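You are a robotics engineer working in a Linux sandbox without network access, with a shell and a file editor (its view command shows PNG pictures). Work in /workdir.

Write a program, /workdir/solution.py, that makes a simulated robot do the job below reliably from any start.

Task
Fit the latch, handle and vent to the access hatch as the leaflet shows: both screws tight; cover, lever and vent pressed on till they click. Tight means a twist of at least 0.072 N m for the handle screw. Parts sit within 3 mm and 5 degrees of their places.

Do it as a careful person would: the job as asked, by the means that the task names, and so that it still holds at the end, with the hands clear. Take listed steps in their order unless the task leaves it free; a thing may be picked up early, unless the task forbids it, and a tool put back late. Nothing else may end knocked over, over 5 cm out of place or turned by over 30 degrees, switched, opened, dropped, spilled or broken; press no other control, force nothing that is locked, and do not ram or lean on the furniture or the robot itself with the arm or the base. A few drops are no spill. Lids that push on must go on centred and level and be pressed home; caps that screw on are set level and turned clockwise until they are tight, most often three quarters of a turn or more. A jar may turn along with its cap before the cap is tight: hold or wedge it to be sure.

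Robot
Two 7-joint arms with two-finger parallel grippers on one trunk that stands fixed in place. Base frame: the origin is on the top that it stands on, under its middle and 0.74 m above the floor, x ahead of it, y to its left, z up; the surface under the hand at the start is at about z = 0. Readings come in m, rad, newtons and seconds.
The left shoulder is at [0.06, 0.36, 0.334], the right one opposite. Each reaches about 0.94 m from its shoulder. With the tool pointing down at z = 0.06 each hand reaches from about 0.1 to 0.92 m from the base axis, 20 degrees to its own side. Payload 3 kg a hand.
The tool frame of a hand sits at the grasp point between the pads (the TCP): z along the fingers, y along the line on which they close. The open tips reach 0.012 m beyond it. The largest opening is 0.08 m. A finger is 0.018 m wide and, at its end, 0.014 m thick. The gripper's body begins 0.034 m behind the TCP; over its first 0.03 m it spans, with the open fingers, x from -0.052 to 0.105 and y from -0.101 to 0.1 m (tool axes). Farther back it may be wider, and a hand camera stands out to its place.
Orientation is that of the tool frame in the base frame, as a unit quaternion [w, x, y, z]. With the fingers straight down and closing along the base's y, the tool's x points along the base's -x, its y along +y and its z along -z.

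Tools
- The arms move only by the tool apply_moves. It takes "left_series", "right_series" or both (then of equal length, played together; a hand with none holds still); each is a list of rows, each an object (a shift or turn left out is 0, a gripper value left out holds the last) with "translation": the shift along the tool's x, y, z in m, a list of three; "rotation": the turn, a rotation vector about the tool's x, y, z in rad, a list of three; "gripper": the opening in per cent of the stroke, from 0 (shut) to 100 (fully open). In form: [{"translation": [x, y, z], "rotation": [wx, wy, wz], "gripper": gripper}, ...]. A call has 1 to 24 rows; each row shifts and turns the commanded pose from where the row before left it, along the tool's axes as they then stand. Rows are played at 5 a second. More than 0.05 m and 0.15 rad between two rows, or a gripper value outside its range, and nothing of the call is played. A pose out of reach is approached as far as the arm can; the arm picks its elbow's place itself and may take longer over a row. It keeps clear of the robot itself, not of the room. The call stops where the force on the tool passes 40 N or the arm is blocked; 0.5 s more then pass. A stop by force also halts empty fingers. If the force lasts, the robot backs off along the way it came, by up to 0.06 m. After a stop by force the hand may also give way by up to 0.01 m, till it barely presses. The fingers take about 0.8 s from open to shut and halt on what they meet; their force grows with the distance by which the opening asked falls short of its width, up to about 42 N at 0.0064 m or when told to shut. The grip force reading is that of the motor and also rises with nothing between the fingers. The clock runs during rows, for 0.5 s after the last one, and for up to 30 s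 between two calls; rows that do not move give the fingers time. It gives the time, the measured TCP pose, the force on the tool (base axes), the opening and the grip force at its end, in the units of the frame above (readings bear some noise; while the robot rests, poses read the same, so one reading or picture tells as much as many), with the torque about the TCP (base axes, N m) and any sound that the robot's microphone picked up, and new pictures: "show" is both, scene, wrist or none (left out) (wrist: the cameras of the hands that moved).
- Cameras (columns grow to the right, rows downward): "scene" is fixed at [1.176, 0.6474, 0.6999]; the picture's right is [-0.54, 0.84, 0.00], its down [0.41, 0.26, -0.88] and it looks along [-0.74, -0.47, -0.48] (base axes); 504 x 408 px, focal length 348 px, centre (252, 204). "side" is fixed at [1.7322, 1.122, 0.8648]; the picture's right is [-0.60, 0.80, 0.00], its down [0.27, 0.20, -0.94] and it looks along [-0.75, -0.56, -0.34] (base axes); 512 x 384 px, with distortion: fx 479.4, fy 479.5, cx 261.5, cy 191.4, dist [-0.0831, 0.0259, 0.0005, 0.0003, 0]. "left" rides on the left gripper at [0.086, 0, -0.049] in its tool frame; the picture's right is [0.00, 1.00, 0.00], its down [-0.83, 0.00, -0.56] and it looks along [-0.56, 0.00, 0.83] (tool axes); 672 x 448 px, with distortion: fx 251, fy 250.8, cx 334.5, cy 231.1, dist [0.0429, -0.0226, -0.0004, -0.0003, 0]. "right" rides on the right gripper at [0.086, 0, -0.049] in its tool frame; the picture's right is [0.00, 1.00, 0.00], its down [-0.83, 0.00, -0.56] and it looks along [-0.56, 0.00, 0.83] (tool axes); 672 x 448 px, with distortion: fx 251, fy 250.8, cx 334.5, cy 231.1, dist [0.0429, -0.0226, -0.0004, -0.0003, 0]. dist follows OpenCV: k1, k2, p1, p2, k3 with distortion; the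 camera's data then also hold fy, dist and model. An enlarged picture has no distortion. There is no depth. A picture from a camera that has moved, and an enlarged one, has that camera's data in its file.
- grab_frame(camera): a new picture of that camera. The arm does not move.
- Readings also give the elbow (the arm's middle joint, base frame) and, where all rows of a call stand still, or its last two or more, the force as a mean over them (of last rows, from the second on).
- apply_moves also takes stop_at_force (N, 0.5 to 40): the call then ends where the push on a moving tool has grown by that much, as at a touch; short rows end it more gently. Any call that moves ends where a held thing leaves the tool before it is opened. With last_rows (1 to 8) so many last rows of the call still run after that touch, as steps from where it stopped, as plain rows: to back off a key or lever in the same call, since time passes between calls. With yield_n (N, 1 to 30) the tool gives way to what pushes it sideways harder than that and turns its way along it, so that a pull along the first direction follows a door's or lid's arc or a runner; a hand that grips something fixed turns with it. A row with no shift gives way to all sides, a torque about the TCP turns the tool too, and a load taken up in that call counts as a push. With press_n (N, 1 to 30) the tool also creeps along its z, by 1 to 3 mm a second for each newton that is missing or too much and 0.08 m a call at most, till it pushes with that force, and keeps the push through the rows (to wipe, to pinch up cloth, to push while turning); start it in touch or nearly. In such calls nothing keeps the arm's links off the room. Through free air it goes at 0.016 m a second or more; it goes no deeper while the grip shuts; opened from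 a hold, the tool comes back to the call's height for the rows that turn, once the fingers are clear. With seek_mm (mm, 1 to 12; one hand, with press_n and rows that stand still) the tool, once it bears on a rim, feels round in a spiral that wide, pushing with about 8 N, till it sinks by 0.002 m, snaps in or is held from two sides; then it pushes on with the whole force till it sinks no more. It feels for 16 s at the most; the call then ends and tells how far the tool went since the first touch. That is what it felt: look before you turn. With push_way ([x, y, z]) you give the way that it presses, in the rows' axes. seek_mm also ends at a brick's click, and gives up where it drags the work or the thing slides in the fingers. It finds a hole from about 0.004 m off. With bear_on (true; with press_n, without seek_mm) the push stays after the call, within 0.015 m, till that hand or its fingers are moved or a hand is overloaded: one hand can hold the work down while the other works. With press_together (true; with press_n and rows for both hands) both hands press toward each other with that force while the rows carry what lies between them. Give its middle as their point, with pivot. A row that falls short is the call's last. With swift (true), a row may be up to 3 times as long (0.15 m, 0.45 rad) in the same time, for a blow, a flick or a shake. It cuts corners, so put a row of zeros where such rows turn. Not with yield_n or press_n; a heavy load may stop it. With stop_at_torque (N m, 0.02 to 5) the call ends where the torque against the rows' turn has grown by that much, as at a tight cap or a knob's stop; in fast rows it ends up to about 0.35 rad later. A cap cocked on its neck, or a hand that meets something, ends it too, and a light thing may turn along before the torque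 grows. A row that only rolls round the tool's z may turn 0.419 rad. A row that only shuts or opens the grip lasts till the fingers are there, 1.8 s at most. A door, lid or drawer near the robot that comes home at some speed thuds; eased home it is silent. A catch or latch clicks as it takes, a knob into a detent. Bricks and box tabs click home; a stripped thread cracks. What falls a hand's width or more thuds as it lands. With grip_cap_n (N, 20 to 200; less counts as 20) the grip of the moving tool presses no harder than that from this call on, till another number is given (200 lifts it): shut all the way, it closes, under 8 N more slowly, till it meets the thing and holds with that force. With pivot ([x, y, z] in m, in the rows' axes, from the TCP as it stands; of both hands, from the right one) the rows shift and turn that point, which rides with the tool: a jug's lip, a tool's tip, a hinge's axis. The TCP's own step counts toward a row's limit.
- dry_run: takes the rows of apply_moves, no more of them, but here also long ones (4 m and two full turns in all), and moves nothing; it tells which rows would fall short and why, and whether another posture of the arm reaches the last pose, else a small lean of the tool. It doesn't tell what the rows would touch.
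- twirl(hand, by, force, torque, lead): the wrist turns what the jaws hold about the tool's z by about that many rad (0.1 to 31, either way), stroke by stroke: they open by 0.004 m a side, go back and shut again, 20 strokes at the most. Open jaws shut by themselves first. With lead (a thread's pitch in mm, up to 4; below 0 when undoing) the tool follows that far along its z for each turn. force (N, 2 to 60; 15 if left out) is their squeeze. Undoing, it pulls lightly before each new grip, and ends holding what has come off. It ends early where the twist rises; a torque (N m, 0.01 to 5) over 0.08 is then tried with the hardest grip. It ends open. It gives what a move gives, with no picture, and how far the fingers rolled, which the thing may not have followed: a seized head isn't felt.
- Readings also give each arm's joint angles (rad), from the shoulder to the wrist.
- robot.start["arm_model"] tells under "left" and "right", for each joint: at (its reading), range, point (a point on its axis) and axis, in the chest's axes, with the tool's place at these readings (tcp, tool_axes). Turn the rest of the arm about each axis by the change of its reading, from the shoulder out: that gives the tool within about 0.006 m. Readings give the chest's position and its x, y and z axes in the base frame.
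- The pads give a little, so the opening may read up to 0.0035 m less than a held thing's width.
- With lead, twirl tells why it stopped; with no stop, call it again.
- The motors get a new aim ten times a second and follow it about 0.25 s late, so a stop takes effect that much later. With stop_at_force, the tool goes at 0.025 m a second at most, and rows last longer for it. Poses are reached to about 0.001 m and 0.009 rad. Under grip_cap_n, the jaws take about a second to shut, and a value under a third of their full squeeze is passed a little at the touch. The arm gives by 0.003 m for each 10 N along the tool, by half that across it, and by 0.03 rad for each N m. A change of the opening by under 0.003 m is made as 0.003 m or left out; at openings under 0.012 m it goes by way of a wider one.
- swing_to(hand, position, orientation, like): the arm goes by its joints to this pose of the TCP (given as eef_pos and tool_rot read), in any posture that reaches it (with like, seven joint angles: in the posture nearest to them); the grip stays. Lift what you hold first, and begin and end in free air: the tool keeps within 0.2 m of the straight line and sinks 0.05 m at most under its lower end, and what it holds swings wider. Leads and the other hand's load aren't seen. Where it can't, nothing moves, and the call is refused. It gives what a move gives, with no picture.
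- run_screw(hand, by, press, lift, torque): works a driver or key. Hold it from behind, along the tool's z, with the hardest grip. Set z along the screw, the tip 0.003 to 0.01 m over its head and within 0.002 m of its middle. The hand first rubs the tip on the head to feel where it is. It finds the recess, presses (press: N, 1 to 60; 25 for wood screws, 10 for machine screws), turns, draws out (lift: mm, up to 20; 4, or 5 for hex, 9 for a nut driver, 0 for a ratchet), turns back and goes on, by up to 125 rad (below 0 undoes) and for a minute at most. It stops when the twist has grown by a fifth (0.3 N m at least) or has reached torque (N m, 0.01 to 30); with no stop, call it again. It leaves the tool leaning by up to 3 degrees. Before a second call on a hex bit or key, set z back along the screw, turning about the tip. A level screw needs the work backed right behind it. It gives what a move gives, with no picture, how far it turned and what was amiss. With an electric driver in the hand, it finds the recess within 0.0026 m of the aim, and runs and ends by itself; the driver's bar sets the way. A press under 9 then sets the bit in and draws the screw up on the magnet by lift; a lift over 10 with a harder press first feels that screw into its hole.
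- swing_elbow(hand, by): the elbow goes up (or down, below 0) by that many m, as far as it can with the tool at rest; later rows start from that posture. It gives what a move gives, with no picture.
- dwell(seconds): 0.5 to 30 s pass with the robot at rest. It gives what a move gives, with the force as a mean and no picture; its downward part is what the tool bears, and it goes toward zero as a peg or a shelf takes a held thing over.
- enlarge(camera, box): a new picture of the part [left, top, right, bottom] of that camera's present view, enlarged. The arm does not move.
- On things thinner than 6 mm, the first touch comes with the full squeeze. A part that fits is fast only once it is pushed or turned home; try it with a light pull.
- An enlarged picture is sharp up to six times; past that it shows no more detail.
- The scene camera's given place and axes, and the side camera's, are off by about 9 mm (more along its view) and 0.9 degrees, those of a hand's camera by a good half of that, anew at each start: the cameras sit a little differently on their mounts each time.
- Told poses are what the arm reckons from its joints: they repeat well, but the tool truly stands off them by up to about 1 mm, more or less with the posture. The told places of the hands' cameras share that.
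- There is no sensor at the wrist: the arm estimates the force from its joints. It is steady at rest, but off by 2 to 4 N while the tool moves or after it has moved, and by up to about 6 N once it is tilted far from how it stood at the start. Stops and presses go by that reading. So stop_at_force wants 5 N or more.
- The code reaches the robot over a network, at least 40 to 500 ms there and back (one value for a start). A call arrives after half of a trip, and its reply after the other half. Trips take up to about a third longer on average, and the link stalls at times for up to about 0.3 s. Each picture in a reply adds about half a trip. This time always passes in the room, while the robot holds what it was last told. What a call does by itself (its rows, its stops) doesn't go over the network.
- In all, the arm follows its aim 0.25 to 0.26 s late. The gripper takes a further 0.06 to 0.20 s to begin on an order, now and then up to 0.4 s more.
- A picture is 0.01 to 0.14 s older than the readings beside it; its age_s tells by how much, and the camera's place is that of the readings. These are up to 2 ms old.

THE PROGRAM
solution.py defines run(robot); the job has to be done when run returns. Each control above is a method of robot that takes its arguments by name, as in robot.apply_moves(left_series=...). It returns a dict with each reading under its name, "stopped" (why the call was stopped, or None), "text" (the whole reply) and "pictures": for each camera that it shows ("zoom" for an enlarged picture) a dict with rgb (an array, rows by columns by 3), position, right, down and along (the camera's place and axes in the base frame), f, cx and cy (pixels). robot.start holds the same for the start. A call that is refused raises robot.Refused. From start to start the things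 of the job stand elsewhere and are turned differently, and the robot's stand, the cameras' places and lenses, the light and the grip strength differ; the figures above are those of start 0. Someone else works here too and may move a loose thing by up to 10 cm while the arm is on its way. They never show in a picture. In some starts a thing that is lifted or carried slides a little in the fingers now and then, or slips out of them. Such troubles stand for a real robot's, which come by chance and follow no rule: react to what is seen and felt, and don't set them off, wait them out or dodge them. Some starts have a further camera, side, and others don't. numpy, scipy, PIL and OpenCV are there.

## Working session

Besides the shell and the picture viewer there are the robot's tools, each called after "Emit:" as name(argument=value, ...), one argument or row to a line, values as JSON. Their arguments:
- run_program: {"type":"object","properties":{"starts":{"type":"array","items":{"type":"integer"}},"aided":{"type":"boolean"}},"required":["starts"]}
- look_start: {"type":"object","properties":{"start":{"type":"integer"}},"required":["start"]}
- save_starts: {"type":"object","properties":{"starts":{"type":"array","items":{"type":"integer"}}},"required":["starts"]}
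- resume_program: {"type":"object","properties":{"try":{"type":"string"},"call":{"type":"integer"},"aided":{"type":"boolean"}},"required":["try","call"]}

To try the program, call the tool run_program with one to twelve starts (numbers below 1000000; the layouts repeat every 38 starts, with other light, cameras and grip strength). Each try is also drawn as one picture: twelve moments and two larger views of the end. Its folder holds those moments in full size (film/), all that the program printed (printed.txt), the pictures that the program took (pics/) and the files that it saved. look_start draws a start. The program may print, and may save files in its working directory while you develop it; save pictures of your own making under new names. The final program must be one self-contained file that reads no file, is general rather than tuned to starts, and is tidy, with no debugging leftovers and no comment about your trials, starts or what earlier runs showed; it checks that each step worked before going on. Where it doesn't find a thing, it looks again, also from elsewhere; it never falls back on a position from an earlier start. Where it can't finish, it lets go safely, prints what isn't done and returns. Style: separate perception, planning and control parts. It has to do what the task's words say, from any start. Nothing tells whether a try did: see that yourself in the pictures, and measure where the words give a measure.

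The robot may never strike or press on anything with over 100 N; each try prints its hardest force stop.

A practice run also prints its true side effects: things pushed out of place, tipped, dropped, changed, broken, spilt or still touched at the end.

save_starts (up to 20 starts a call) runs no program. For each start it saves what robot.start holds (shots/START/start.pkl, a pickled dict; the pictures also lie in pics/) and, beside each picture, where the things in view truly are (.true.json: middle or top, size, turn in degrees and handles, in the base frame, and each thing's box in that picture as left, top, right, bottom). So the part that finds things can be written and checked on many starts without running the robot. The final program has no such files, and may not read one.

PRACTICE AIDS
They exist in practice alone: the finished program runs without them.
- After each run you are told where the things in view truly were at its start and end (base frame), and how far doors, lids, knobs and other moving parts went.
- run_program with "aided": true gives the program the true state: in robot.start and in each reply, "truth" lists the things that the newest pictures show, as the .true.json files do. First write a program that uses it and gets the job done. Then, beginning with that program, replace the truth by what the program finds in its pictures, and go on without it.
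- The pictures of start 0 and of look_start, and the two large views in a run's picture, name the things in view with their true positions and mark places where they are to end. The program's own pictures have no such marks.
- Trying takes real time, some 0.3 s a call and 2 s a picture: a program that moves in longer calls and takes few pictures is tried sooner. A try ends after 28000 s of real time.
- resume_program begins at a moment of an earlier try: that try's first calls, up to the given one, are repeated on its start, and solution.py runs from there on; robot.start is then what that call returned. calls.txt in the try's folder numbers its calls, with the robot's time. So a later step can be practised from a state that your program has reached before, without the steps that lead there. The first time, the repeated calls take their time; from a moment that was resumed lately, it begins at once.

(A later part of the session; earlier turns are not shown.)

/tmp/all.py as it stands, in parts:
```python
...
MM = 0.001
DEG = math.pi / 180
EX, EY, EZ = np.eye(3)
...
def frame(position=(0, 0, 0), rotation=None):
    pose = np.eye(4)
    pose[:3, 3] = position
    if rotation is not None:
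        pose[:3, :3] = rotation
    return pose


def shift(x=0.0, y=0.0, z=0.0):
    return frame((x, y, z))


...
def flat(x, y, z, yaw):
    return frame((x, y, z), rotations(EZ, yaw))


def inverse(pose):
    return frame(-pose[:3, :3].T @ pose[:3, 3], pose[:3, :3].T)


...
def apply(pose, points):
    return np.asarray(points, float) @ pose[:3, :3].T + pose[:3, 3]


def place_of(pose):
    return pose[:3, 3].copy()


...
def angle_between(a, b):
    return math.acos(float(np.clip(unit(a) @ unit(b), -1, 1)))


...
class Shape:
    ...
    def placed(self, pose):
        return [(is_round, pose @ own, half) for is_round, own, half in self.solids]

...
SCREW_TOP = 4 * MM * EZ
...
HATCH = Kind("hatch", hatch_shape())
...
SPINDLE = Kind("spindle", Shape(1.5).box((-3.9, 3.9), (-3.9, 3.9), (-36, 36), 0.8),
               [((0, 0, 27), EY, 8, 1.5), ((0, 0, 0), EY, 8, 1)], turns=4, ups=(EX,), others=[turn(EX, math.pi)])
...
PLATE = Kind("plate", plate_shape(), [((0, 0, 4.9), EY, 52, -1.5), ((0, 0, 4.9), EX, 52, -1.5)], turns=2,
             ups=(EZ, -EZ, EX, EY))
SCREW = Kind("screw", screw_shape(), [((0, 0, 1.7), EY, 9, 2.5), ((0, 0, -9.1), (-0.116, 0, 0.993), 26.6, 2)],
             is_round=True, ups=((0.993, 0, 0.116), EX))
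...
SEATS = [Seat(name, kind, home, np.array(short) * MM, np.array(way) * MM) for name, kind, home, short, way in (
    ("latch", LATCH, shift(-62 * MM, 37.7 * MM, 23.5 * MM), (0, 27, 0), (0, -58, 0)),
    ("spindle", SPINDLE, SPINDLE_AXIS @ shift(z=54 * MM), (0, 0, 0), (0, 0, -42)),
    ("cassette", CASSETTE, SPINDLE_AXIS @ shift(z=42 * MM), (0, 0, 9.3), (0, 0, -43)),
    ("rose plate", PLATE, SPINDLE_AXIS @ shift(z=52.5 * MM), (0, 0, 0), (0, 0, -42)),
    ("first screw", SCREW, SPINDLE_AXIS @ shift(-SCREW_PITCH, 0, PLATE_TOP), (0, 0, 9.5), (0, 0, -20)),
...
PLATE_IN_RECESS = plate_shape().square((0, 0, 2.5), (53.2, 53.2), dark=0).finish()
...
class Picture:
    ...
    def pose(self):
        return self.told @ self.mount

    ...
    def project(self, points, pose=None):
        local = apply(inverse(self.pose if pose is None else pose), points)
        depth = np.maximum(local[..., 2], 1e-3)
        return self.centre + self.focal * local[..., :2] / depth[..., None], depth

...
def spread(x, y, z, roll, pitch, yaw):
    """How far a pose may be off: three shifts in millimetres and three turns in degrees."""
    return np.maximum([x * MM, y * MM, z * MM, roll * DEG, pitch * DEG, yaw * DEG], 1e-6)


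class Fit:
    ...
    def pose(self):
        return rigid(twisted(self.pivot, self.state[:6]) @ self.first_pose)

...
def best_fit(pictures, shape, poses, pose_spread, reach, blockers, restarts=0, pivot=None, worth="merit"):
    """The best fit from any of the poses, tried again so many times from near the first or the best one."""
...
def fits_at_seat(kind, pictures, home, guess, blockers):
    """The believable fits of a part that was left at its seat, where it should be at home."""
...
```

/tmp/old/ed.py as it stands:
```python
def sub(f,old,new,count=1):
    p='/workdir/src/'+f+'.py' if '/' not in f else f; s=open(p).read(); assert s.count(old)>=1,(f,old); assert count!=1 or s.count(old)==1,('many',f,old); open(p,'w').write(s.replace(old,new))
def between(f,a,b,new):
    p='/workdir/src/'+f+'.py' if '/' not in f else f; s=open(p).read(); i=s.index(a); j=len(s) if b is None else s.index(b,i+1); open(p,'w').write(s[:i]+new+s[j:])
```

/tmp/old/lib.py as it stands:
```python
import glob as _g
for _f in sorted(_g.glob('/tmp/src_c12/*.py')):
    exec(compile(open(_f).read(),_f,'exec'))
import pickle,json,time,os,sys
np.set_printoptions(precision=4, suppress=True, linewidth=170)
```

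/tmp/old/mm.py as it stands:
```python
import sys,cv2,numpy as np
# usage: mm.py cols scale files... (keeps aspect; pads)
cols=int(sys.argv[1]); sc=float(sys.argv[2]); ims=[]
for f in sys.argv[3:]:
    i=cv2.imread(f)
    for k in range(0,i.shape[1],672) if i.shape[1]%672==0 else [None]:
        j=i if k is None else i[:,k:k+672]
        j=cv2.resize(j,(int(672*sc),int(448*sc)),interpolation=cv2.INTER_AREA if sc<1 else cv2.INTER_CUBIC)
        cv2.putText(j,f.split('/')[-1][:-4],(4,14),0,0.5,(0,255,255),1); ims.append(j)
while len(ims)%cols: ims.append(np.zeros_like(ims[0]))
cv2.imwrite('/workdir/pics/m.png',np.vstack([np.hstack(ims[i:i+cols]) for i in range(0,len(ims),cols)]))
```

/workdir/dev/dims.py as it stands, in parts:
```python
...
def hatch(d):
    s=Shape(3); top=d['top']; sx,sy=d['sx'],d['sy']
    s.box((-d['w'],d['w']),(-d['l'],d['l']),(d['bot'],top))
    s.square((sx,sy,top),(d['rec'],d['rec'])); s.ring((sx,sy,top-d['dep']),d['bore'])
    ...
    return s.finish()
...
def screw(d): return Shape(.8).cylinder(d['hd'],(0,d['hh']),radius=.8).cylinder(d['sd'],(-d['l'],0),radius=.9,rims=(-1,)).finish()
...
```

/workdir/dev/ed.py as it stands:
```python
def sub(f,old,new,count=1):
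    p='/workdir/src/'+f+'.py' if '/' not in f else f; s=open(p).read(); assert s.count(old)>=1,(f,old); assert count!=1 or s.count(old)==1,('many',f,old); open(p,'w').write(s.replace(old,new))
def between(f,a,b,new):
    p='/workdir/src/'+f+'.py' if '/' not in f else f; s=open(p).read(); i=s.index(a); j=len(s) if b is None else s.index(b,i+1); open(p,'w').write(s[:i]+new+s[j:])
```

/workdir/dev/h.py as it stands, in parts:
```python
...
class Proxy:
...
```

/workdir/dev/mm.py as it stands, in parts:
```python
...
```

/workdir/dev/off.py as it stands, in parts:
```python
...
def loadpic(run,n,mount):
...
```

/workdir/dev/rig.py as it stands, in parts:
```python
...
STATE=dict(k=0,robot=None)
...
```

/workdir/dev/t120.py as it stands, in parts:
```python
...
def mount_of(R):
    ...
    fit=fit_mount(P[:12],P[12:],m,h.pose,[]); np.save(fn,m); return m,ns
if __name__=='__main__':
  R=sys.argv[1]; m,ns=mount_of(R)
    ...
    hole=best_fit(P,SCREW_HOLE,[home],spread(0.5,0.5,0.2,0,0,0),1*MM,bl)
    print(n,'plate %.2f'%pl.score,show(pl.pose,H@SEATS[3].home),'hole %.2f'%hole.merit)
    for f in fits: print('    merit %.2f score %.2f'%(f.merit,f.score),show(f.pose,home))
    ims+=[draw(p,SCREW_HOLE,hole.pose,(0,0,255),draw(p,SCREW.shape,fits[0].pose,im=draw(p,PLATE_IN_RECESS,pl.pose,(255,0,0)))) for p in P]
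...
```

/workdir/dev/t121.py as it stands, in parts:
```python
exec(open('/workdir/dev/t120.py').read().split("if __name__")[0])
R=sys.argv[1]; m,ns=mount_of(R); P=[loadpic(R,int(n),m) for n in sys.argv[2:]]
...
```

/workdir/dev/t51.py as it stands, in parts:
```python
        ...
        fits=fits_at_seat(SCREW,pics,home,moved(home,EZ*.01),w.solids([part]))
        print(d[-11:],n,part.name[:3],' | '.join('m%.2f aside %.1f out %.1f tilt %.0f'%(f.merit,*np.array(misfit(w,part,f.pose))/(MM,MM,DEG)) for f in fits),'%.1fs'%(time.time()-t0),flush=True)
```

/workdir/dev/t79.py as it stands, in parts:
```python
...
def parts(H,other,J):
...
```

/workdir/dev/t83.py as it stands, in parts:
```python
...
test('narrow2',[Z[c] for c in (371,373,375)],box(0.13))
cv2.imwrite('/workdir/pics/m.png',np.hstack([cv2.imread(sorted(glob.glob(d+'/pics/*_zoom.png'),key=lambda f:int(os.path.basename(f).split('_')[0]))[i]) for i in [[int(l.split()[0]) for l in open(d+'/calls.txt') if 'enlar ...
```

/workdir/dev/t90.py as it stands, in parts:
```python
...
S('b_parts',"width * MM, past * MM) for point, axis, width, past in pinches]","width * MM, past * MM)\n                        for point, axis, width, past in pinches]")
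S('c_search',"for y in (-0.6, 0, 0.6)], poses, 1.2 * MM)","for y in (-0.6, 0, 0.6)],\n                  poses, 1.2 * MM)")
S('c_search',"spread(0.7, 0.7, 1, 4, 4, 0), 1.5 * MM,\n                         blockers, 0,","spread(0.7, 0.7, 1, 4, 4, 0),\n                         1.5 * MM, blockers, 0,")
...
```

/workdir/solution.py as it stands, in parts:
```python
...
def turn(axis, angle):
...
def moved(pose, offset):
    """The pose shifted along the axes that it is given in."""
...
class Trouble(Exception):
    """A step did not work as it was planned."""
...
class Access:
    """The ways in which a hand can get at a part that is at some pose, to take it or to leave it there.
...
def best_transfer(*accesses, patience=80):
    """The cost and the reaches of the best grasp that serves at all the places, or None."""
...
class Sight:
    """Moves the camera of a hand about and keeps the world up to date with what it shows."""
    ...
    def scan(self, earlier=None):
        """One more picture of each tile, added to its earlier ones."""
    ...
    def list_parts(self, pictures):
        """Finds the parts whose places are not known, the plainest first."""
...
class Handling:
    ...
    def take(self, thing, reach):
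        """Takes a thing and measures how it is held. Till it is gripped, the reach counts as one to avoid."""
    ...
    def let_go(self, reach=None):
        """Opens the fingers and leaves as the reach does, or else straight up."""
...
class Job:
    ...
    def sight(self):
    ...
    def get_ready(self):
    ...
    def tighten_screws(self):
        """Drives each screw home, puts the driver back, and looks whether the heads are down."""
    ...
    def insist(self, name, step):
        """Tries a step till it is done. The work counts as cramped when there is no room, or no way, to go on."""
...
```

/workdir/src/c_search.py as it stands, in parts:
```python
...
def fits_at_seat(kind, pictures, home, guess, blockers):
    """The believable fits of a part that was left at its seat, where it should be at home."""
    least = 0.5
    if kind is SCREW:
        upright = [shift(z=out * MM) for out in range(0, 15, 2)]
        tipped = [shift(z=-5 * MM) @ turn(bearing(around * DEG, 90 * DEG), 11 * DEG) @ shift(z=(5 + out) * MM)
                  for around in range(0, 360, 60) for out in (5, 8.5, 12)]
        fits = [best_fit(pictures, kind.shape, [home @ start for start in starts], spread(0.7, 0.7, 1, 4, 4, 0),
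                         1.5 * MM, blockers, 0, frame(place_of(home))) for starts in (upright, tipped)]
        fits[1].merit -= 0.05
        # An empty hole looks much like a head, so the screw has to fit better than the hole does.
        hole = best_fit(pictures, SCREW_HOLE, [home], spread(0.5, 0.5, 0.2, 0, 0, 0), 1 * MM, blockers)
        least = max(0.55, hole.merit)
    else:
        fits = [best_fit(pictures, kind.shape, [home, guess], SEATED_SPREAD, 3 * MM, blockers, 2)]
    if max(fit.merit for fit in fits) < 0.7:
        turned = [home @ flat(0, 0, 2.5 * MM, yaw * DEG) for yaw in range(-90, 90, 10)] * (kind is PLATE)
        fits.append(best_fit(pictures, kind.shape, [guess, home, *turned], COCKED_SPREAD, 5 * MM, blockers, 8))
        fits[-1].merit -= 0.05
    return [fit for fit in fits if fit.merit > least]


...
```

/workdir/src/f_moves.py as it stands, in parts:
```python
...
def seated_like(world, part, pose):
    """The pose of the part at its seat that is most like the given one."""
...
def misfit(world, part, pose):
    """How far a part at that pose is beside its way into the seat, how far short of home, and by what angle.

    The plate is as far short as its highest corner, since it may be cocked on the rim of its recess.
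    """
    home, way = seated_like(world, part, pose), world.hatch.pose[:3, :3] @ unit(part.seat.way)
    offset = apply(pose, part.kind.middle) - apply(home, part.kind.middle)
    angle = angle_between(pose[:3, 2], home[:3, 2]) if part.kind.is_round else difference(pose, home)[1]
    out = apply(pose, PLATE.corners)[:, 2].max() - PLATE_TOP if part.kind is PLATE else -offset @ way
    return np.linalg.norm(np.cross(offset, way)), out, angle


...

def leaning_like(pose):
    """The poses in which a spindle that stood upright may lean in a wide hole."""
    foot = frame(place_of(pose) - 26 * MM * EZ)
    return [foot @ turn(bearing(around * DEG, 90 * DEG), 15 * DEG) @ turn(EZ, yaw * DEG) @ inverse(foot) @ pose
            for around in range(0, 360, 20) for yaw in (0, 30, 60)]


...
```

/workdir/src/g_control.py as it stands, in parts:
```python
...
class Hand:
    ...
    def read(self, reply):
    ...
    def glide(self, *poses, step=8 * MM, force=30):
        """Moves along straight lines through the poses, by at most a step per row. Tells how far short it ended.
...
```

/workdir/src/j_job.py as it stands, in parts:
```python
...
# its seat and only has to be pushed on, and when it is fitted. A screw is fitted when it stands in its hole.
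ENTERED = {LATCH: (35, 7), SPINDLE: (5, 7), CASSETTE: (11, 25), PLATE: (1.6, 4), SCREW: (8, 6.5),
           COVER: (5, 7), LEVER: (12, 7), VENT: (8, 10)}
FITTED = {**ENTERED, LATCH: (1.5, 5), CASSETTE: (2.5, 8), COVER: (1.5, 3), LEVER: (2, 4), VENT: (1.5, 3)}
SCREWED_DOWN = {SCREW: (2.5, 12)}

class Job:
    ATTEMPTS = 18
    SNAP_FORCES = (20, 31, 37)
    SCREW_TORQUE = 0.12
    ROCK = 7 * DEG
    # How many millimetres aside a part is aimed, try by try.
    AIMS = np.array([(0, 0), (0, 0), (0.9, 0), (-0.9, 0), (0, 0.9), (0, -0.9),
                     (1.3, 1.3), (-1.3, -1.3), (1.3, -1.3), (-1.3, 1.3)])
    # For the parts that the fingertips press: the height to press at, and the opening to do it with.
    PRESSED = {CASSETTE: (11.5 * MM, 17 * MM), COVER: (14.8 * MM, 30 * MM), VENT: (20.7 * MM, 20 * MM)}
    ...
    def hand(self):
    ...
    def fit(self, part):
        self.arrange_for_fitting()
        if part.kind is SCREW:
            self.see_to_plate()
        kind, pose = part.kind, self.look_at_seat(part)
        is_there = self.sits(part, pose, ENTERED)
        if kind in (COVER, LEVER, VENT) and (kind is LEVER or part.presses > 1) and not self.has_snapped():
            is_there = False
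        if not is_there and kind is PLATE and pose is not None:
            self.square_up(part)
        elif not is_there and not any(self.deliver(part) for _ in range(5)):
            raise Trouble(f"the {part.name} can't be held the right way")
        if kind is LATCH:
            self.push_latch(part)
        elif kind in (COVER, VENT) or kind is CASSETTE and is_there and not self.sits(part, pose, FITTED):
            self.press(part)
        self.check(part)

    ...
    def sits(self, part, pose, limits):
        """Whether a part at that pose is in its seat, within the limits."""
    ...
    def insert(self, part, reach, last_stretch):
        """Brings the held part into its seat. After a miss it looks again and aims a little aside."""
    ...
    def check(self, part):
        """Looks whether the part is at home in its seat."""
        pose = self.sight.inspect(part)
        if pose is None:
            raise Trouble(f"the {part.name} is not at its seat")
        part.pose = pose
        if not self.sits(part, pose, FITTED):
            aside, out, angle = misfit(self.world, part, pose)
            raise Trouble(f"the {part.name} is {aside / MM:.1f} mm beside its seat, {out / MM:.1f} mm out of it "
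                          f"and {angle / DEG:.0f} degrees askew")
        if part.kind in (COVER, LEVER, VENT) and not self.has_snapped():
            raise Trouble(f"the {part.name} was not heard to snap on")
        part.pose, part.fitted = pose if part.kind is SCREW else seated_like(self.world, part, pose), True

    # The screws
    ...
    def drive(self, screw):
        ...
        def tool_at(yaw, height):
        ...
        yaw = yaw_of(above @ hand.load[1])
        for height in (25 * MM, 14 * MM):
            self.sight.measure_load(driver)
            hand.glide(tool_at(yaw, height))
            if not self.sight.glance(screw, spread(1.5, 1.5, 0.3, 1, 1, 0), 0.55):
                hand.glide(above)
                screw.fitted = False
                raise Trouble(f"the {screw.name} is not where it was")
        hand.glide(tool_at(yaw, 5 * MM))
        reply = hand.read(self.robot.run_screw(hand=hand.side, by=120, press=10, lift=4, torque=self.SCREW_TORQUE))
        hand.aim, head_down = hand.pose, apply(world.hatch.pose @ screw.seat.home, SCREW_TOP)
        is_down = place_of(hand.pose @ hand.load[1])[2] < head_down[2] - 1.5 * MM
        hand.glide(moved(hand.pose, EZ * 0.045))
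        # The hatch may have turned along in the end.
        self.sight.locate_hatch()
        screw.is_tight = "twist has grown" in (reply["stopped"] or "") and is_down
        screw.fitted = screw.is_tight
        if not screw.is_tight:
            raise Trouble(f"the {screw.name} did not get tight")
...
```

```bash
cd /workdir && grep -n "presses" src/*.py && python3 - <<'EOF'
import sys
sys.path.insert(0,'dev')
from ed import *
sub('f_moves','''    The plate is as far short as its highest corner, since it may be cocked on the rim of its recess.
''','''    The plate is as far short as its highest corner, since it may be cocked on the rim of its recess.
    A screw is judged by its head, since too little of its shank shows to tell how it leans.
''')
sub('f_moves','''    offset = apply(pose, part.kind.middle) - apply(home, part.kind.middle)
''','''    point = SCREW_TOP / 2 if part.kind is SCREW else part.kind.middle
    offset = apply(pose, point) - apply(home, point)
''')
sub('c_search','''        fits = [best_fit(pictures, kind.shape, [home @ start for start in starts], spread(0.7, 0.7, 1, 4, 4, 0),
                         1.5 * MM, blockers, 0, frame(place_of(home))) for starts in (upright, tipped)]
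        fits[1].merit -= 0.05
''','''        fits = [best_fit(pictures, kind.shape, [home @ start for start in starts], spread(0.7, 0.7, 1, lean, lean, 0),
                         1.5 * MM, blockers, 0, frame(place_of(home))) for starts, lean in ((upright, 1), (tipped, 4))]
        fits[1].merit -= 0.1
''')
sub('c_search','''        fits[-1].merit -= 0.05
    return [fit''','''        fits[-1].merit -= 0.1 if kind is SCREW else 0.05
    return [fit''')
sub('j_job','SCREW: (8, 6.5),','SCREW: (7, 20),')
sub('j_job','SCREWED_DOWN = {SCREW: (2.5, 12)}','SCREWED_DOWN = {SCREW: (2.5, 20)}')
sub('j_job','''            is_there = False
        if not is_there and kind is PLATE''','''            is_there = False
        if kind is SCREW and part.presses > 1:
            # A screw that has twice been driven in vain has not found its thread.
            is_there = self.sits(part, pose, SCREWED_DOWN)
        if not is_there and kind is PLATE''')
sub('j_job','''        part.pose, part.fitted = pose if part.kind is SCREW else seated_like(self.world, part, pose), True
''','''        part.pose, part.fitted = upright_like(pose) if part.kind is SCREW else seated_like(self.world, part, pose), True
''')
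sub('j_job','''        hand.glide(tool_at(yaw, 5 * MM))
''','''        hand.glide(tool_at(yaw, 5 * MM))
        screw.presses += 1
''')
sub('f_moves','''def leaning_like(pose):''','''def upright_like(pose):
    """The pose of an upright screw whose head is where it is at the given pose."""
    return frame(apply(pose, SCREW_TOP / 2) - SCREW_TOP / 2)


def leaning_like(pose):''')
EOF
cat > dev/t122.py <<'EOF'
exec(open('/workdir/dev/t120.py').read().split("if __name__")[0])
R=sys.argv[1]; m,ns=mount_of(R)
hx,hy,hyaw=map(float,sys.argv[2:5])
H=flat(hx,hy,0,hyaw*DEG+np.pi)@shift(y=.0045)
for n in map(int,sys.argv[5:]):
    n2=ns[ns.index(n)+1]; P=[loadpic(R,n,m),loadpic(R,n2,m)]
    spi=SPINDLE.shape.placed(H@SEATS[1].home)
    pl=best_fit(P,PLATE_IN_RECESS,[H@SEATS[3].home],spread(1.5,1.5,0,0,0,0.3),3*MM,spi,6)
    H2=pl.pose@inverse(SEATS[3].home)
    homes=[H2@s.home for s in SEATS if s.kind is SCREW]
    home=min(homes,key=lambda h:np.linalg.norm(P[0].project(place_of(h)[None])[0]-P[0].size/2))
    bl=SPINDLE.shape.placed(H2@SEATS[1].home)+PLATE.shape.placed(pl.pose)+HATCH.shape.placed(H2)
    print(n,'plate %.2f'%pl.score)
    for f in fits_at_seat(SCREW,P,home,home@shift(z=9.5*MM),bl):
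        print('    merit %.2f'%f.merit,'head',(apply(inverse(home)@f.pose,SCREW_TOP/2)-SCREW_TOP/2)*1e3,'tilt %.0f'%(angle_between(f.pose[:3,2],EZ)/DEG))
EOF
(python3 dev/t122.py 058_start444 0.6047 0.11 -179.03 446 450 465 > /tmp/a.txt &  python3 dev/t122.py 058_start443 0.553 0.11 180 1237 1253 1284 > /tmp/b.txt; wait; cat /tmp/a.txt /tmp/b.txt)
```

```text
src/e_planning.py:29:        self.presses = self.misses = self.sightings = self.vain_searches = 0
src/j_job.py:98:        if kind in (COVER, LEVER, VENT) and (kind is LEVER or part.presses > 1) and not self.has_snapped():
src/j_job.py:131:        self.world.sounds, part.presses = "", 0
src/j_job.py:259:        part.presses += 1
446 plate 0.73
    merit 0.74 head [0.4 0.6 0.2] tilt 0
450 plate 0.82
    merit 0.75 head [0.4 0.6 0.3] tilt 0
465 plate 0.73
    merit 0.72 head [0.4 0.5 0. ] tilt 0
1237 plate 0.83
    merit 0.88 head [0.2 0.1 5.6] tilt 0
    merit 0.56 head [1.5 0.9 6.7] tilt 9
1253 plate 0.81
    merit 0.88 head [0.2 0.3 5.6] tilt 0
    merit 0.58 head [-1.1  0.7  4.4] tilt 15
1284 plate 0.76
    merit 0.84 head [-0.1 -0.   5.1] tilt 1
    merit 0.63 head [ 0.1 -1.2  4.1] tilt 18
```

```bash
cd /workdir && cat src/*.py > solution.py && python3 -c "import solution" && awk 'length>120' solution.py; cd runs/058_start443/pics; ls *_zoom.png | sort -n | tr '\n' ' ' | sed 's/_zoom.png//g' | cut -c1-2600; echo; sed -n 135,365p /workdir/src/f_moves.py
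```

```text
016 019 021 023 026 029 031 034 039 041 044 047 052 054 057 060 062 065 072 074 075 078 079 097 099 102 108 115 121 130 131 133 134 142 144 146 149 151 157 159 160 162 163 171 173 176 178 180 186 188 189 191 192 200 202 205 208 213 225 228 230 232 234 236 240 242 244 246 248 250 252 255 258 261 263 265 268 270 274 276 279 281 283 285 287 289 292 294 298 303 310 312 315 317 320 325 330 338 341 344 349 352 353 356 357 361 367 369 371 373 376 385 387 389 391 396 400 404 406 408 410 413 415 417 419 421 423 425 427 429 431 433 435 437 440 442 444 446 448 450 456 463 466 469 473 475 478 480 482 484 486 488 490 495 497 499 502 504 506 510 512 515 520 525 527 529 531 533 535 538 540 547 550 553 556 559 567 569 571 575 578 587 589 591 593 596 598 600 602 604 606 609 611 613 615 618 620 622 625 629 631 636 638 641 646 652 654 656 659 661 663 665 667 669 671 673 675 677 679 681 683 685 687 689 693 701 703 706 710 712 714 718 720 723 728 733 735 737 739 741 745 747 754 756 758 763 765 773 775 777 782 784 791 793 795 800 802 809 811 814 819 821 828 830 832 837 839 846 848 850 855 857 859 861 869 871 873 878 880 882 889 891 893 898 900 907 909 911 913 916 918 920 922 925 927 929 931 933 935 938 940 947 949 951 953 955 960 963 970 972 975 980 983 984 986 987 991 999 1001 1003 1005 1007 1009 1011 1013 1015 1017 1019 1028 1030 1032 1034 1036 1038 1040 1042 1045 1048 1050 1052 1054 1056 1058 1060 1062 1064 1066 1068 1070 1075 1077 1078 1080 1082 1088 1094 1096 1098 1100 1102 1104 1106 1108 1110 1112 1114 1116 1118 1120 1122 1124 1126 1128 1131 1134 1136 1138 1140 1142 1144 1146 1149 1151 1153 1155 1157 1159 1161 1163 1165 1167 1169 1171 1173 1178 1180 1181 1183 1184 1190 1198 1200 1202 1204 1206 1208 1210 1212 1214 1216 1218 1221 1224 1226 1228 1230 1233 1235 1237 1239 1241 1243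 1245 1247 1249 1251 1253 1255 1257 1259 1261 1266 1268 1269 1271 1272 1276 1284 1286 

def plan_delivery(hand, part):
    """The reach by which the part that the hand holds gets to its seat."""
    for raised in SCREW_RAISES if part.kind is SCREW else RAISES:
        transfer = best_transfer(Choice(seat_accesses(hand, part, (), Grasps.in_use(hand), raised)))
        if transfer:
            return transfer[1]
    return None


def still_serves(hand, part, reach, tool):
    """Whether a reach to a part's seat can be used with the tool at another pose, as the part is held by now."""
    distance, angle = difference(inverse(reach.held), inverse(hand.load[1]))
    space = hand.space(reach.opening, [part])
    return (distance < 5 * MM and angle < 10 * DEG and space.hand_gaps([tool])[0] > -1 * MM
            and space.arm_gap_at(tool, hand.joints) > -5 * MM)


def clear_of_plate(hand, tool):
    """The tool's pose, raised as far as it takes to keep the fingertips well off the top of the plate."""
    return moved(tool, EZ * np.clip(PLATE_TOP + 2 * MM - hand.space().hand.lowest([tool])[0], 0, 3 * MM))


def plan_leaving(hand, part, pose, way=-0.03 * EZ):
    """The cost and the reach by which the part that the hand holds gets to a pose."""
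    for raised in RAISES:
        access = Access(hand, part.kind, moved(pose, EZ * raised), 5 * MM, [part], way, Grasps.in_use(hand))
        transfer = best_transfer(access)
        if transfer:
            return transfer[0] + 400 * raised, transfer[1]
    return None


def stopovers(world, part):
    """Poses in which the part can wait on the hatch's top, clear of its holes and of what is on it."""
    kind, others = part.kind, Solids(world.solids([part, world.hatch]))
    own = Solids(kind.shape.solids)
    spots = ((-40, -42), (45, 50), (-62, -48), (65, 52)) if kind.radius < 0.05 else ((-25, -45), (30, 45), (0, 0))
    for (x, y), up, step in itertools.product(spots, kind.ups, range(1 if kind in (VENT, CASSETTE) else 12)):
        yaw = 150 * DEG * step
        pose = world.hatch.pose @ kind.lying(up, x * MM, y * MM, yaw, HATCH_TOP + 0.5 * MM)
        corners = apply(inverse(world.hatch.pose) @ pose, kind.corners)[:, :2]
        if np.all(np.abs(corners) < (0.135, 0.105)) and others.gaps(own, [pose]).min() > 8 * MM:
            yield pose


def parking_places(world, part, keep_out):
    """Poses on the bench, with room around them and away from the solids that are to be kept clear."""
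    kind = part.kind
    grid = apply(world.bench, [(x, y, 0) for x in np.arange(-0.08, 0.55, 0.015) for y in np.arange(-0.06, 0.25, 0.015)])
    low = Solids(world.solids([part]) + keep_out).distances(grid + 10 * MM * EZ).min(1) - kind.radius
    high = Solids(world.solids([part]) + keep_out).distances(grid + 70 * MM * EZ).min(1) - kind.radius
    room = np.min([low, 0.6 * high, 0.02 - 1.5 * (world.overhang(grid) + kind.radius)], 0)
    up = max(kind.ups, key=lambda up: up @ (part.pose[2, :3] if part.pose is not None else EZ))
    for rank in range(5):
        best = np.argmax(room)
        if room[best] > 3 * MM:
            for step in range(1 if kind in (VENT, CASSETTE) else 8):
                yield rank, kind.lying(up, *grid[best, :2], yaw_of(world.bench) + 135 * DEG * step, 0.5 * MM)
        room[np.linalg.norm(grid - grid[best], axis=1) < 0.04] = -1


def as_held(hand, pose):
    """The pose in which the held part is when the fingers come straight down at the place of another pose."""
    kind, held = hand.load
    tool = frame((0, 0, Grasps.TIP), downward(yaw_of(pose)))
    lowest = min(apply(tool @ held, kind.corners)[:, 2].min(), 0)
    offset = apply(pose, kind.middle) - apply(tool @ held, kind.middle)
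    return moved(tool @ held, (*offset[:2], apply(pose, kind.corners)[:, 2].min() + 1 * MM - lowest))


def rank_stopovers(hand, part, seat):
    """The stopovers with the cost of getting on from there.

    Those from which the part can go straight to its seat come first, then those that lie most like them.
    """
    onward = [Access(hand, part.kind, moved(pose, -EZ * 0.7 * MM), 8 * MM, [part], wanted=seat.usable)
              for pose in stopovers(hand.world, part)]
    good = []
    for access in sorted(onward, key=lambda access: np.min(seat.grasps.costs + access.priors + seat.priors))[:16]:
        transfer = best_transfer(access, seat, patience=8)
        good += [(transfer[0], access.pose)] if transfer else []
    ups = [pose[2, :3] for _, pose in good] or [EZ]
    rest = [(20 + 10 * min(angle_between(access.pose[2, :3], up) for up in ups), access.pose) for access in onward]
    return [(cost, moved(pose, EZ * 0.7 * MM))
            for cost, pose in sorted(good + rest, key=lambda place: round(place[0], 1))]


def plan_putting(hand, part, places, source=None):
    """The reaches at the source (if the part is not held yet) and at the best of the places (cost, pose)."""
    best, found = (np.inf,), 0
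    for cost, pose in places:
        if cost + 1 > best[0] or found >= 4:
            break
        if source is None:
            transfer = plan_leaving(hand, part, pose)
        else:
            transfer = best_transfer(source, Access(hand, part.kind, pose, 5 * MM, [part], wanted=source.usable),
                                     patience=8)
        if transfer:
            best, found = min(best, (cost + transfer[0], *transfer[1:]), key=lambda option: option[0]), found + 1
    return best[1:]


def plan_fetch(hand, part, places, seat=None):
    """The reach by which to take a part so that it can go to its seat, or else to one of places().

    The more often the work has been cramped, the larger are the nudges that it considers.
    """
    for source in itertools.islice(sources(hand, part), 6 + 12 * hand.world.cramps):
        direct = seat and best_transfer(source, seat)
        if direct:
            return direct[1]
        reaches = best_transfer(source) and plan_putting(hand, part, places(), source)
        if reaches:
            return reaches[0]
    return None


def some_reaches(accesses, count=40):
    """Reaches with the hand turned in many different ways."""
    found = []
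    for access in itertools.islice(accesses, 8):
        costs = access.costs + access.grasps.costs[access.grasp]
        while costs.min() < np.inf and len(found) < count:
            row = np.argmin(costs)
            found += filter(None, [access.reach(row)])
            costs[np.einsum("nij,ij->n", access.tools[:, :3, :3], access.tools[row, :3, :3]) > 2.97] = np.inf
    return found


def swept_by(reach, kind):
    """The solids of hand and part along a reach."""
    hand = hand_shape(reach.opening)
    return ([solid for pose in (reach.tool, *reach.out) for solid in hand.placed(pose)]
            + [solid for pose in (reach.tool, *reach.over) for solid in kind.shape.placed(pose @ reach.held)])


def blockers_of(solids, things):
    """The things that are in the way of the solids."""
    return [thing for thing in things
            if Solids(solids).gaps(Solids(thing.kind.shape.solids), [thing.pose]).min() < 2.5 * MM]


# ======================================================================================
# Planning: moving the hatch
# ======================================================================================

def hatch_solids(world):
    """The hatch with all that is in or on it, in its own frame."""
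    riders = [solid for part in world.riders()
              for solid in part.kind.shape.placed(inverse(world.hatch.pose) @ part.pose)]
    return HATCH.shape.solids + riders


def leaves_seats_free(world, hatches):
    """For which of the hatch's poses the hand has room at all the seats that are still empty."""
    room, free = Solids(SURROUNDINGS.placed(world.bench) + world.solids([world.hatch, *world.parts])), True
    for part in (part for part in world.parts if not part.fitted and part.kind in (LATCH, COVER, VENT)):
        if part.kind is LATCH:
            tools = [frame((-0.062, 0.17, 0.035), downward(yaw)) for yaw in (90 * DEG, -90 * DEG)]
        else:
            tools = [frame((*part.seat.home[:2, 3], 0.065), downward(yaw * DEG)) for yaw in (0, 90, 180, 270)]
        gaps = [room.gaps(hand_solids(30 if part.kind is LATCH else 70), hatches @ tool, 0.02, 0.0).min(1)
                for tool in tools]
        free &= np.sum(np.array(gaps) > 8 * MM, 0) >= (2 if part.kind is COVER else 1)
    return free


def hatch_path(start, goal):
    distance, angle = difference(start, goal)
    count = max(2, math.ceil(distance / 0.02 + angle / (10 * DEG)))
    return np.array([blend(start, goal, share) for share in np.linspace(0, 1, count + 1)])


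def plan_drag(hand, path, without=()):
    """How the hand can drag the hatch furthest along the path: its poses, its opening and the posture."""
    world, best = hand.world, None
    for (point, yaw, opening), flip in itertools.product(HATCH_WALLS, (0, math.pi)):
        space = Space(world, hand.arm, opening, None, [world.hatch, *world.riders(), *without])
        grasp = frame(point, downward(yaw + flip))
        tools = path @ grasp
        lift = EZ * 45 * MM
        riders = hatch_solids(world)[len(HATCH.shape.solids):]
        if riders and Solids(riders).gaps(space.hand, [grasp]).min() < 3 * MM:
            continue
        free = np.minimum(space.hand_gaps(tools), space.hand_gaps([moved(tool, lift) for tool in tools])) > 5 * MM
        count = len(tools) if free.all() else int(np.argmin(free))
        while count > 1:
            posture, cost = space.best_posture(hand.joints, moved(tools[0], lift), *tools[:count],
                                               moved(tools[count - 1], lift))
            if posture is not None:
                best = min(best or (np.inf,), (cost + 400 * point[2] - 10 * count, tools[:count], opening, posture),
                           key=lambda option: option[0])
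                break
            count -= 1 + count // 5
    return best and best[1:]


def plan_hatch_move(hand, wishes=()):
    """A path for the hatch to where its seats are free and it keeps out of one of the wishes (lists of solids).

    Also gives the loose parts that have to go first, and the solids that they have to stay away from.
    """
    world, start = hand.world, hand.world.hatch.pose
    own, movable = Solids(hatch_solids(world)), [world.hatch, *world.parts]
    fixed = Solids(SURROUNDINGS.placed(world.bench)[1:] + world.solids(movable))
    steps = np.arange(-9, 10) * 15 * MM
    moves = np.array(list(itertools.product(steps, steps, np.arange(-11, 12) * 15 * DEG)))
    goals = np.array([flat(*(start[:3, 3] + (x, y, 0)), yaw_of(start) + yaw) for x, y, yaw in moves])
    costs = np.hypot(moves[:, 0], moves[:, 1]) + 0.1 * np.abs(moves[:, 2])
    corners = apply(inverse(world.bench),
                    np.einsum("nij,cj->nci", goals[:, :3, :3], HATCH.corners[:8]) + goals[:, None, :3, 3])
    keep = np.nonzero(np.all(corners[..., :2] < world.BENCH_TOP[1], (1, 2)) & (costs > 0))[0]
    keep = keep[fixed.gaps(Solids(HATCH.shape.solids[:1]), goals[keep], 0.01).min(1) > 4 * MM]
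    keep = keep[leaves_seats_free(world, goals[keep])]
    if wishes:
        keep = keep[np.any([Solids(wish).gaps(own, goals[keep], 0.01, 0.0).min(1) > 8 * MM for wish in wishes], 0)]
    loose, options = [part for part in world.loose() if part not in world.riders()], []
    for index in keep[np.argsort(costs[keep])][:300]:
        path = hatch_path(start, goals[index])
        gaps = fixed.gaps(own, path, 0.01).min(1)
        if gaps.min() > min(gaps[0] - 1 * MM, 3 * MM):
            in_the_way = []
            for part in loose:
                gaps = Solids(part.kind.shape.placed(part.pose)).gaps(own, path, 0.01).min(1)
                in_the_way += [part] * bool(gaps.min() < min(gaps[0] - 1 * MM, 6 * MM))
            options.append((costs[index] + 0.07 * len(in_the_way), path, in_the_way))
    for _, path, in_the_way in sorted(options, key=lambda option: option[0])[:40]:
        done = 1
        while done < len(path) and (drag := plan_drag(hand, path[done - 1:], in_the_way)):
            done += len(drag[0]) - 1
```

View /workdir/runs/058_start443/film.png

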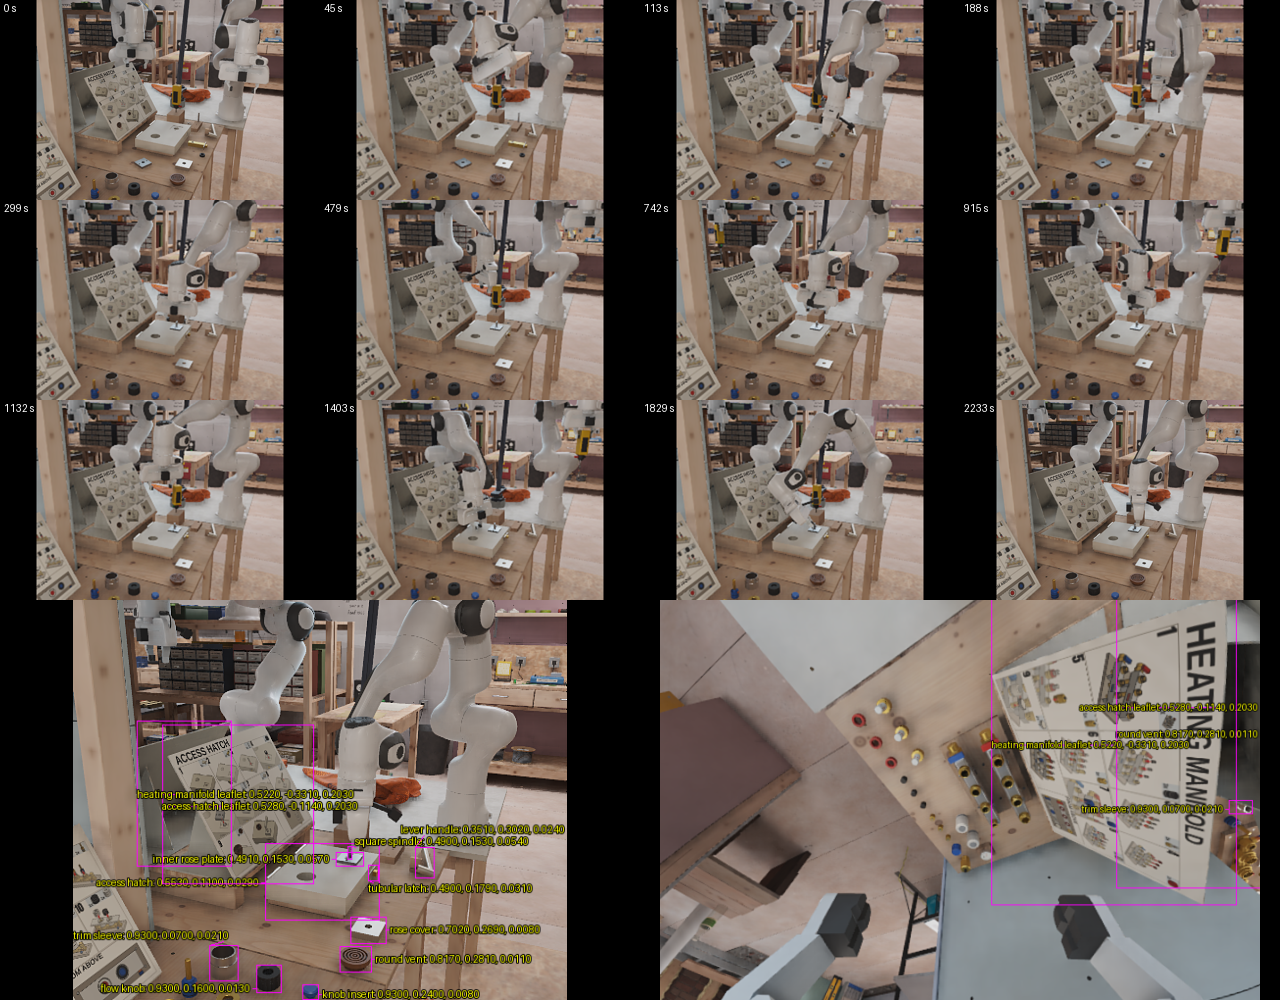

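```bash
cd /workdir/runs/058_start443/pics; python3 /workdir/dev/mm.py 6 0.38 $(for n in 396 400 404 442 446 448 450 456 463 466 469 497 499 540 547 550 618 620 622 625 687 689 693 701 706 710 712 714 718 720; do echo ${n}_zoom.png; done)
```

```text
(no output)
```

View /workdir/pics/m.png

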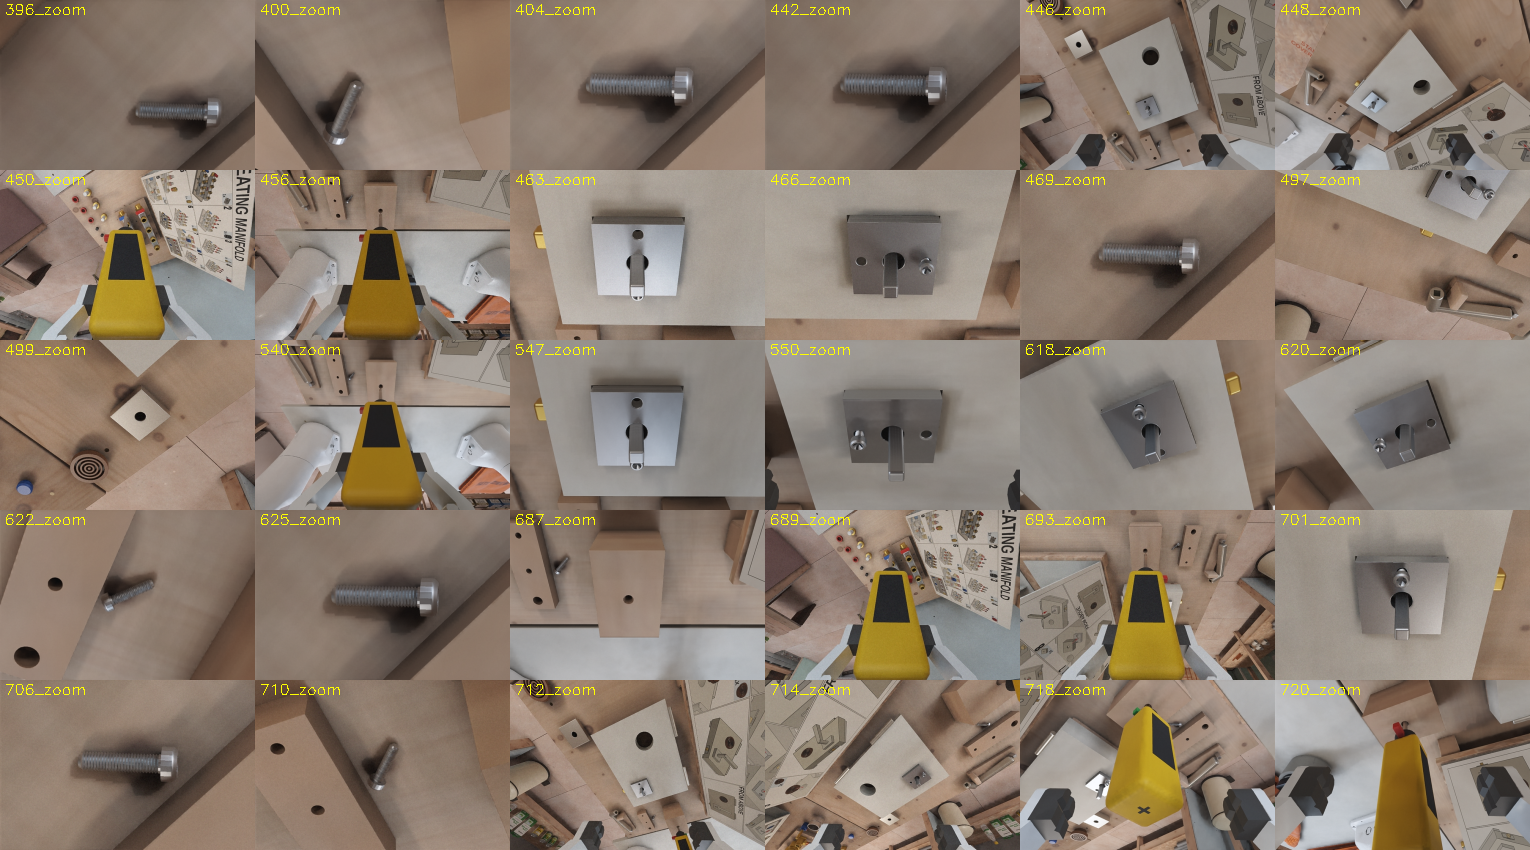

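```bash
cd /workdir && sed -i 's/ATTEMPTS = 18/ATTEMPTS = 24/' src/j_job.py && cat src/*.py > /tmp/solution_v5.py && cat stub.py; cat dev/lib.py | head; awk '$4=="enlarge"{n++; if(n>=100 && n<=114) printf "%s:%d ", $1, n}' runs/058_start444/calls.txt; echo; sed -n 325,345p runs/058_start444/calls.txt | awk '{printf "%s:%s ", $1, $4}'; cat dev/exp.py
```

```text
import sys
sys.path.insert(0,'/workdir/dev')
exec(open('/workdir/dev/exp.py').read())
import glob as _g
for _f in sorted(_g.glob('/workdir/src/*.py')):
    exec(compile(open(_f).read(),_f,'exec'))
import pickle,json,time,os,sys
np.set_printoptions(precision=4, suppress=True, linewidth=170)
306:100 309:101 316:102 318:103 322:104 327:105 330:106 331:107 333:108 334:109 338:110 344:111 346:112 349:113 351:114 
325:apply_moves 326:apply_moves 327:enlarge 328:swing_to 329:swing_to 330:enlarge 331:enlarge 332:apply_moves 333:enlarge 334:enlarge 335:apply_moves 336:apply_moves 337:apply_moves 338:enlarge 339:apply_moves 340:apply_moves 341:apply_moves 342:apply_moves 343:swing_to 344:enlarge 345:swing_to from rig import *
def run(robot):
    print_=builtins.print; r=robot.start; s='right'
    arm=Arm(r,s); D=flat(.342,-.284,.006,(135+180)*DEG); S=Solids(DRIVER.shape.placed(D))
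    def rep(r):
        q=np.array(r[s+'_joint angles']); c=arm.spheres(arm.links(q[None]))[0]; g=S.distances(c).min(-1)-arm.radii
        print_('z %.1f'%(r[s+'_eef_pos'][2]/MM),'F',f1(r[s+'_wrist_force']),q,'gap %.1f sphere %d'%(g.min()/MM,g.argmin()),(r.get('stopped') or '')[:30],extra(r)[:80],[(t['yaw'],t['tilt']) for t in r.get('truth') or [] if t['name']=='electric cross screwdriver'])
    rep(r); w,x,y,z=r[s+'_tool_rot']; R=Rotation.from_quat([x,y,z,w]).as_matrix(); down=R.T@np.array([0,0,-1.])
    print_(r[s+'_eef_pos'],r[s+'_tool_rot'])
    for i in range(5):
        r=robot.apply_moves(right_series=[{'translation':(down*.002).tolist()}]*2+[{},{}],stop_at_force=8,show='scene'); rep(r)
        if r['stopped']: break
```

```bash
cd /workdir && cat > dev/exp.py <<'EOF'
from rig import *
def run(robot):
    for side in ('left','right'): robot.start['pictures'][side]=robot.grab_frame(camera=side)['pictures'][side]
    robot=Proxy(robot); STATE['robot']=robot; job=Job(robot); w=job.world
    lp=Sight.list_parts; Sight.list_parts=lambda *a:None
    job.get_ready(); Sight.list_parts=lp
    for p in w.parts[:6]:
        p.pose=w.hatch.pose@p.seat.home; p.fitted=True
        if p.kind is SCREW: p.pose=moved(p.pose,EZ*5*MM)
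        p.taken_from=p.pose
    job.sight.list_parts(sum(job.sight.scan(job.sight.scan()),[]))
    plate=w.parts[3]; hand=job.hand
    reach=best_transfer(Access(hand,PLATE,plate.pose,8*MM,[plate]))[1]
    job.handling.take(plate,reach._replace(over=[moved(reach.tool,EZ*5*MM)]))
    c=frame(place_of(plate.taken_from))
    hand.glide(c@turn(EZ,7*DEG)@inverse(c)@hand.aim,step=2*MM)
    hand.glide(moved(hand.aim,-EZ*2*MM),force=6)
    job.handling.let_go(reach); plate.pose=plate.taken_from
    print('END of setting up')
    first=[True]
    def step():
        if first: first.pop(); raise Trouble('test')
        job.tighten_screws()
    print('END',job.insist('tighten',step))
    job.insist('get clear',job.withdraw)
EOF
cp stub.py solution.py
```

```text
(no output)
```

Emit:
resume_program(
  try="058_start444",
  call=346,
)

```text
start 444: the program ran to its end; ended at 926 s after 189 calls; force stops 0; side effects: none; picture: runs/059_start444/film.png
truly, at the start (base frame, m): access hatch middle [0.549, 0.111, 0.029], turned -179.0 degrees; tubular latch middle [0.474, 0.32, 0.009], turned -146.0 degrees; square spindle middle [0.261, 0.212, 0.04], turned 180.0 degrees; spring cassette middle [0.816, 0.333, 0.005], turned -106.0 degrees; inner rose plate middle [0.736, 0.166, 0.005], turned 89.0 degrees; handle screw middle [0.577, 0.299, 0.003], turned 67.0 degrees; handle screw middle [0.375, 0.125, 0.003], turned 91.0 degrees; rose cover middle [0.653, 0.276, 0.008], turned 172.0 degrees; lever handle middle [0.283, 0.252, 0.012], turned -95.0 degrees; round vent middle [0.779, 0.261, 0.011], turned -169.0 degrees; access hatch leaflet middle [0.528, -0.114, 0.203], turned 180.0 degrees; electric cross screwdriver middle [0.293, 0.091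, 0.159], turned 180.0 degrees; heating manifold leaflet middle [0.522, -0.331, 0.203], turned 0.0 degrees
truly, at the end (base frame, m): access hatch middle [0.605, 0.11, 0.029], turned -178.0 degrees; tubular latch middle [0.541, 0.177, 0.031], turned -179.0 degrees; square spindle middle [0.542, 0.152, 0.054], turned -180.0 degrees; spring cassette middle [0.543, 0.151, 0.045], turned -118.0 degrees; inner rose plate middle [0.542, 0.15, 0.056], turned 1.0 degrees; handle screw middle [0.523, 0.15, 0.052], turned 94.0 degrees; handle screw middle [0.562, 0.151, 0.052], turned -139.0 degrees; rose cover middle [0.653, 0.276, 0.008], turned 172.0 degrees; lever handle middle [0.283, 0.252, 0.012], turned -95.0 degrees; round vent middle [0.779, 0.261, 0.011], turned -169.0 degrees; access hatch leaflet middle [0.528, -0.114, 0.203], turned 180.0 degrees; electric cross screwdriver middle [0.29, 0.09, 0.159], turned -180.0 degrees; flow knob middle [0.93, 0.16, 0.013], turned 180.0 degrees; trim sleeve middle [0.93, 0.07, 0.021], turned 180.0 degrees; knob insert middle [0.93, 0.24, 0.008], turned 180.0 degrees; heating manifold leaflet middle [0.522, -0.331, 0.203], turned 0.0 degrees
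truly, parts that move: way bar (green end pushed in: it drives in; red: o slides from -5 (shut) to 5 (open) mm: 5 at the start, 5 to 5 on the way, 5 at the end; electric cross screwdriver shaft turns from 0 (shut) to 360 (open) degrees: -0 at the start, -4616 to -0 on the way, -4616 at the end
END of setting up
T tighten: test.
END True
```

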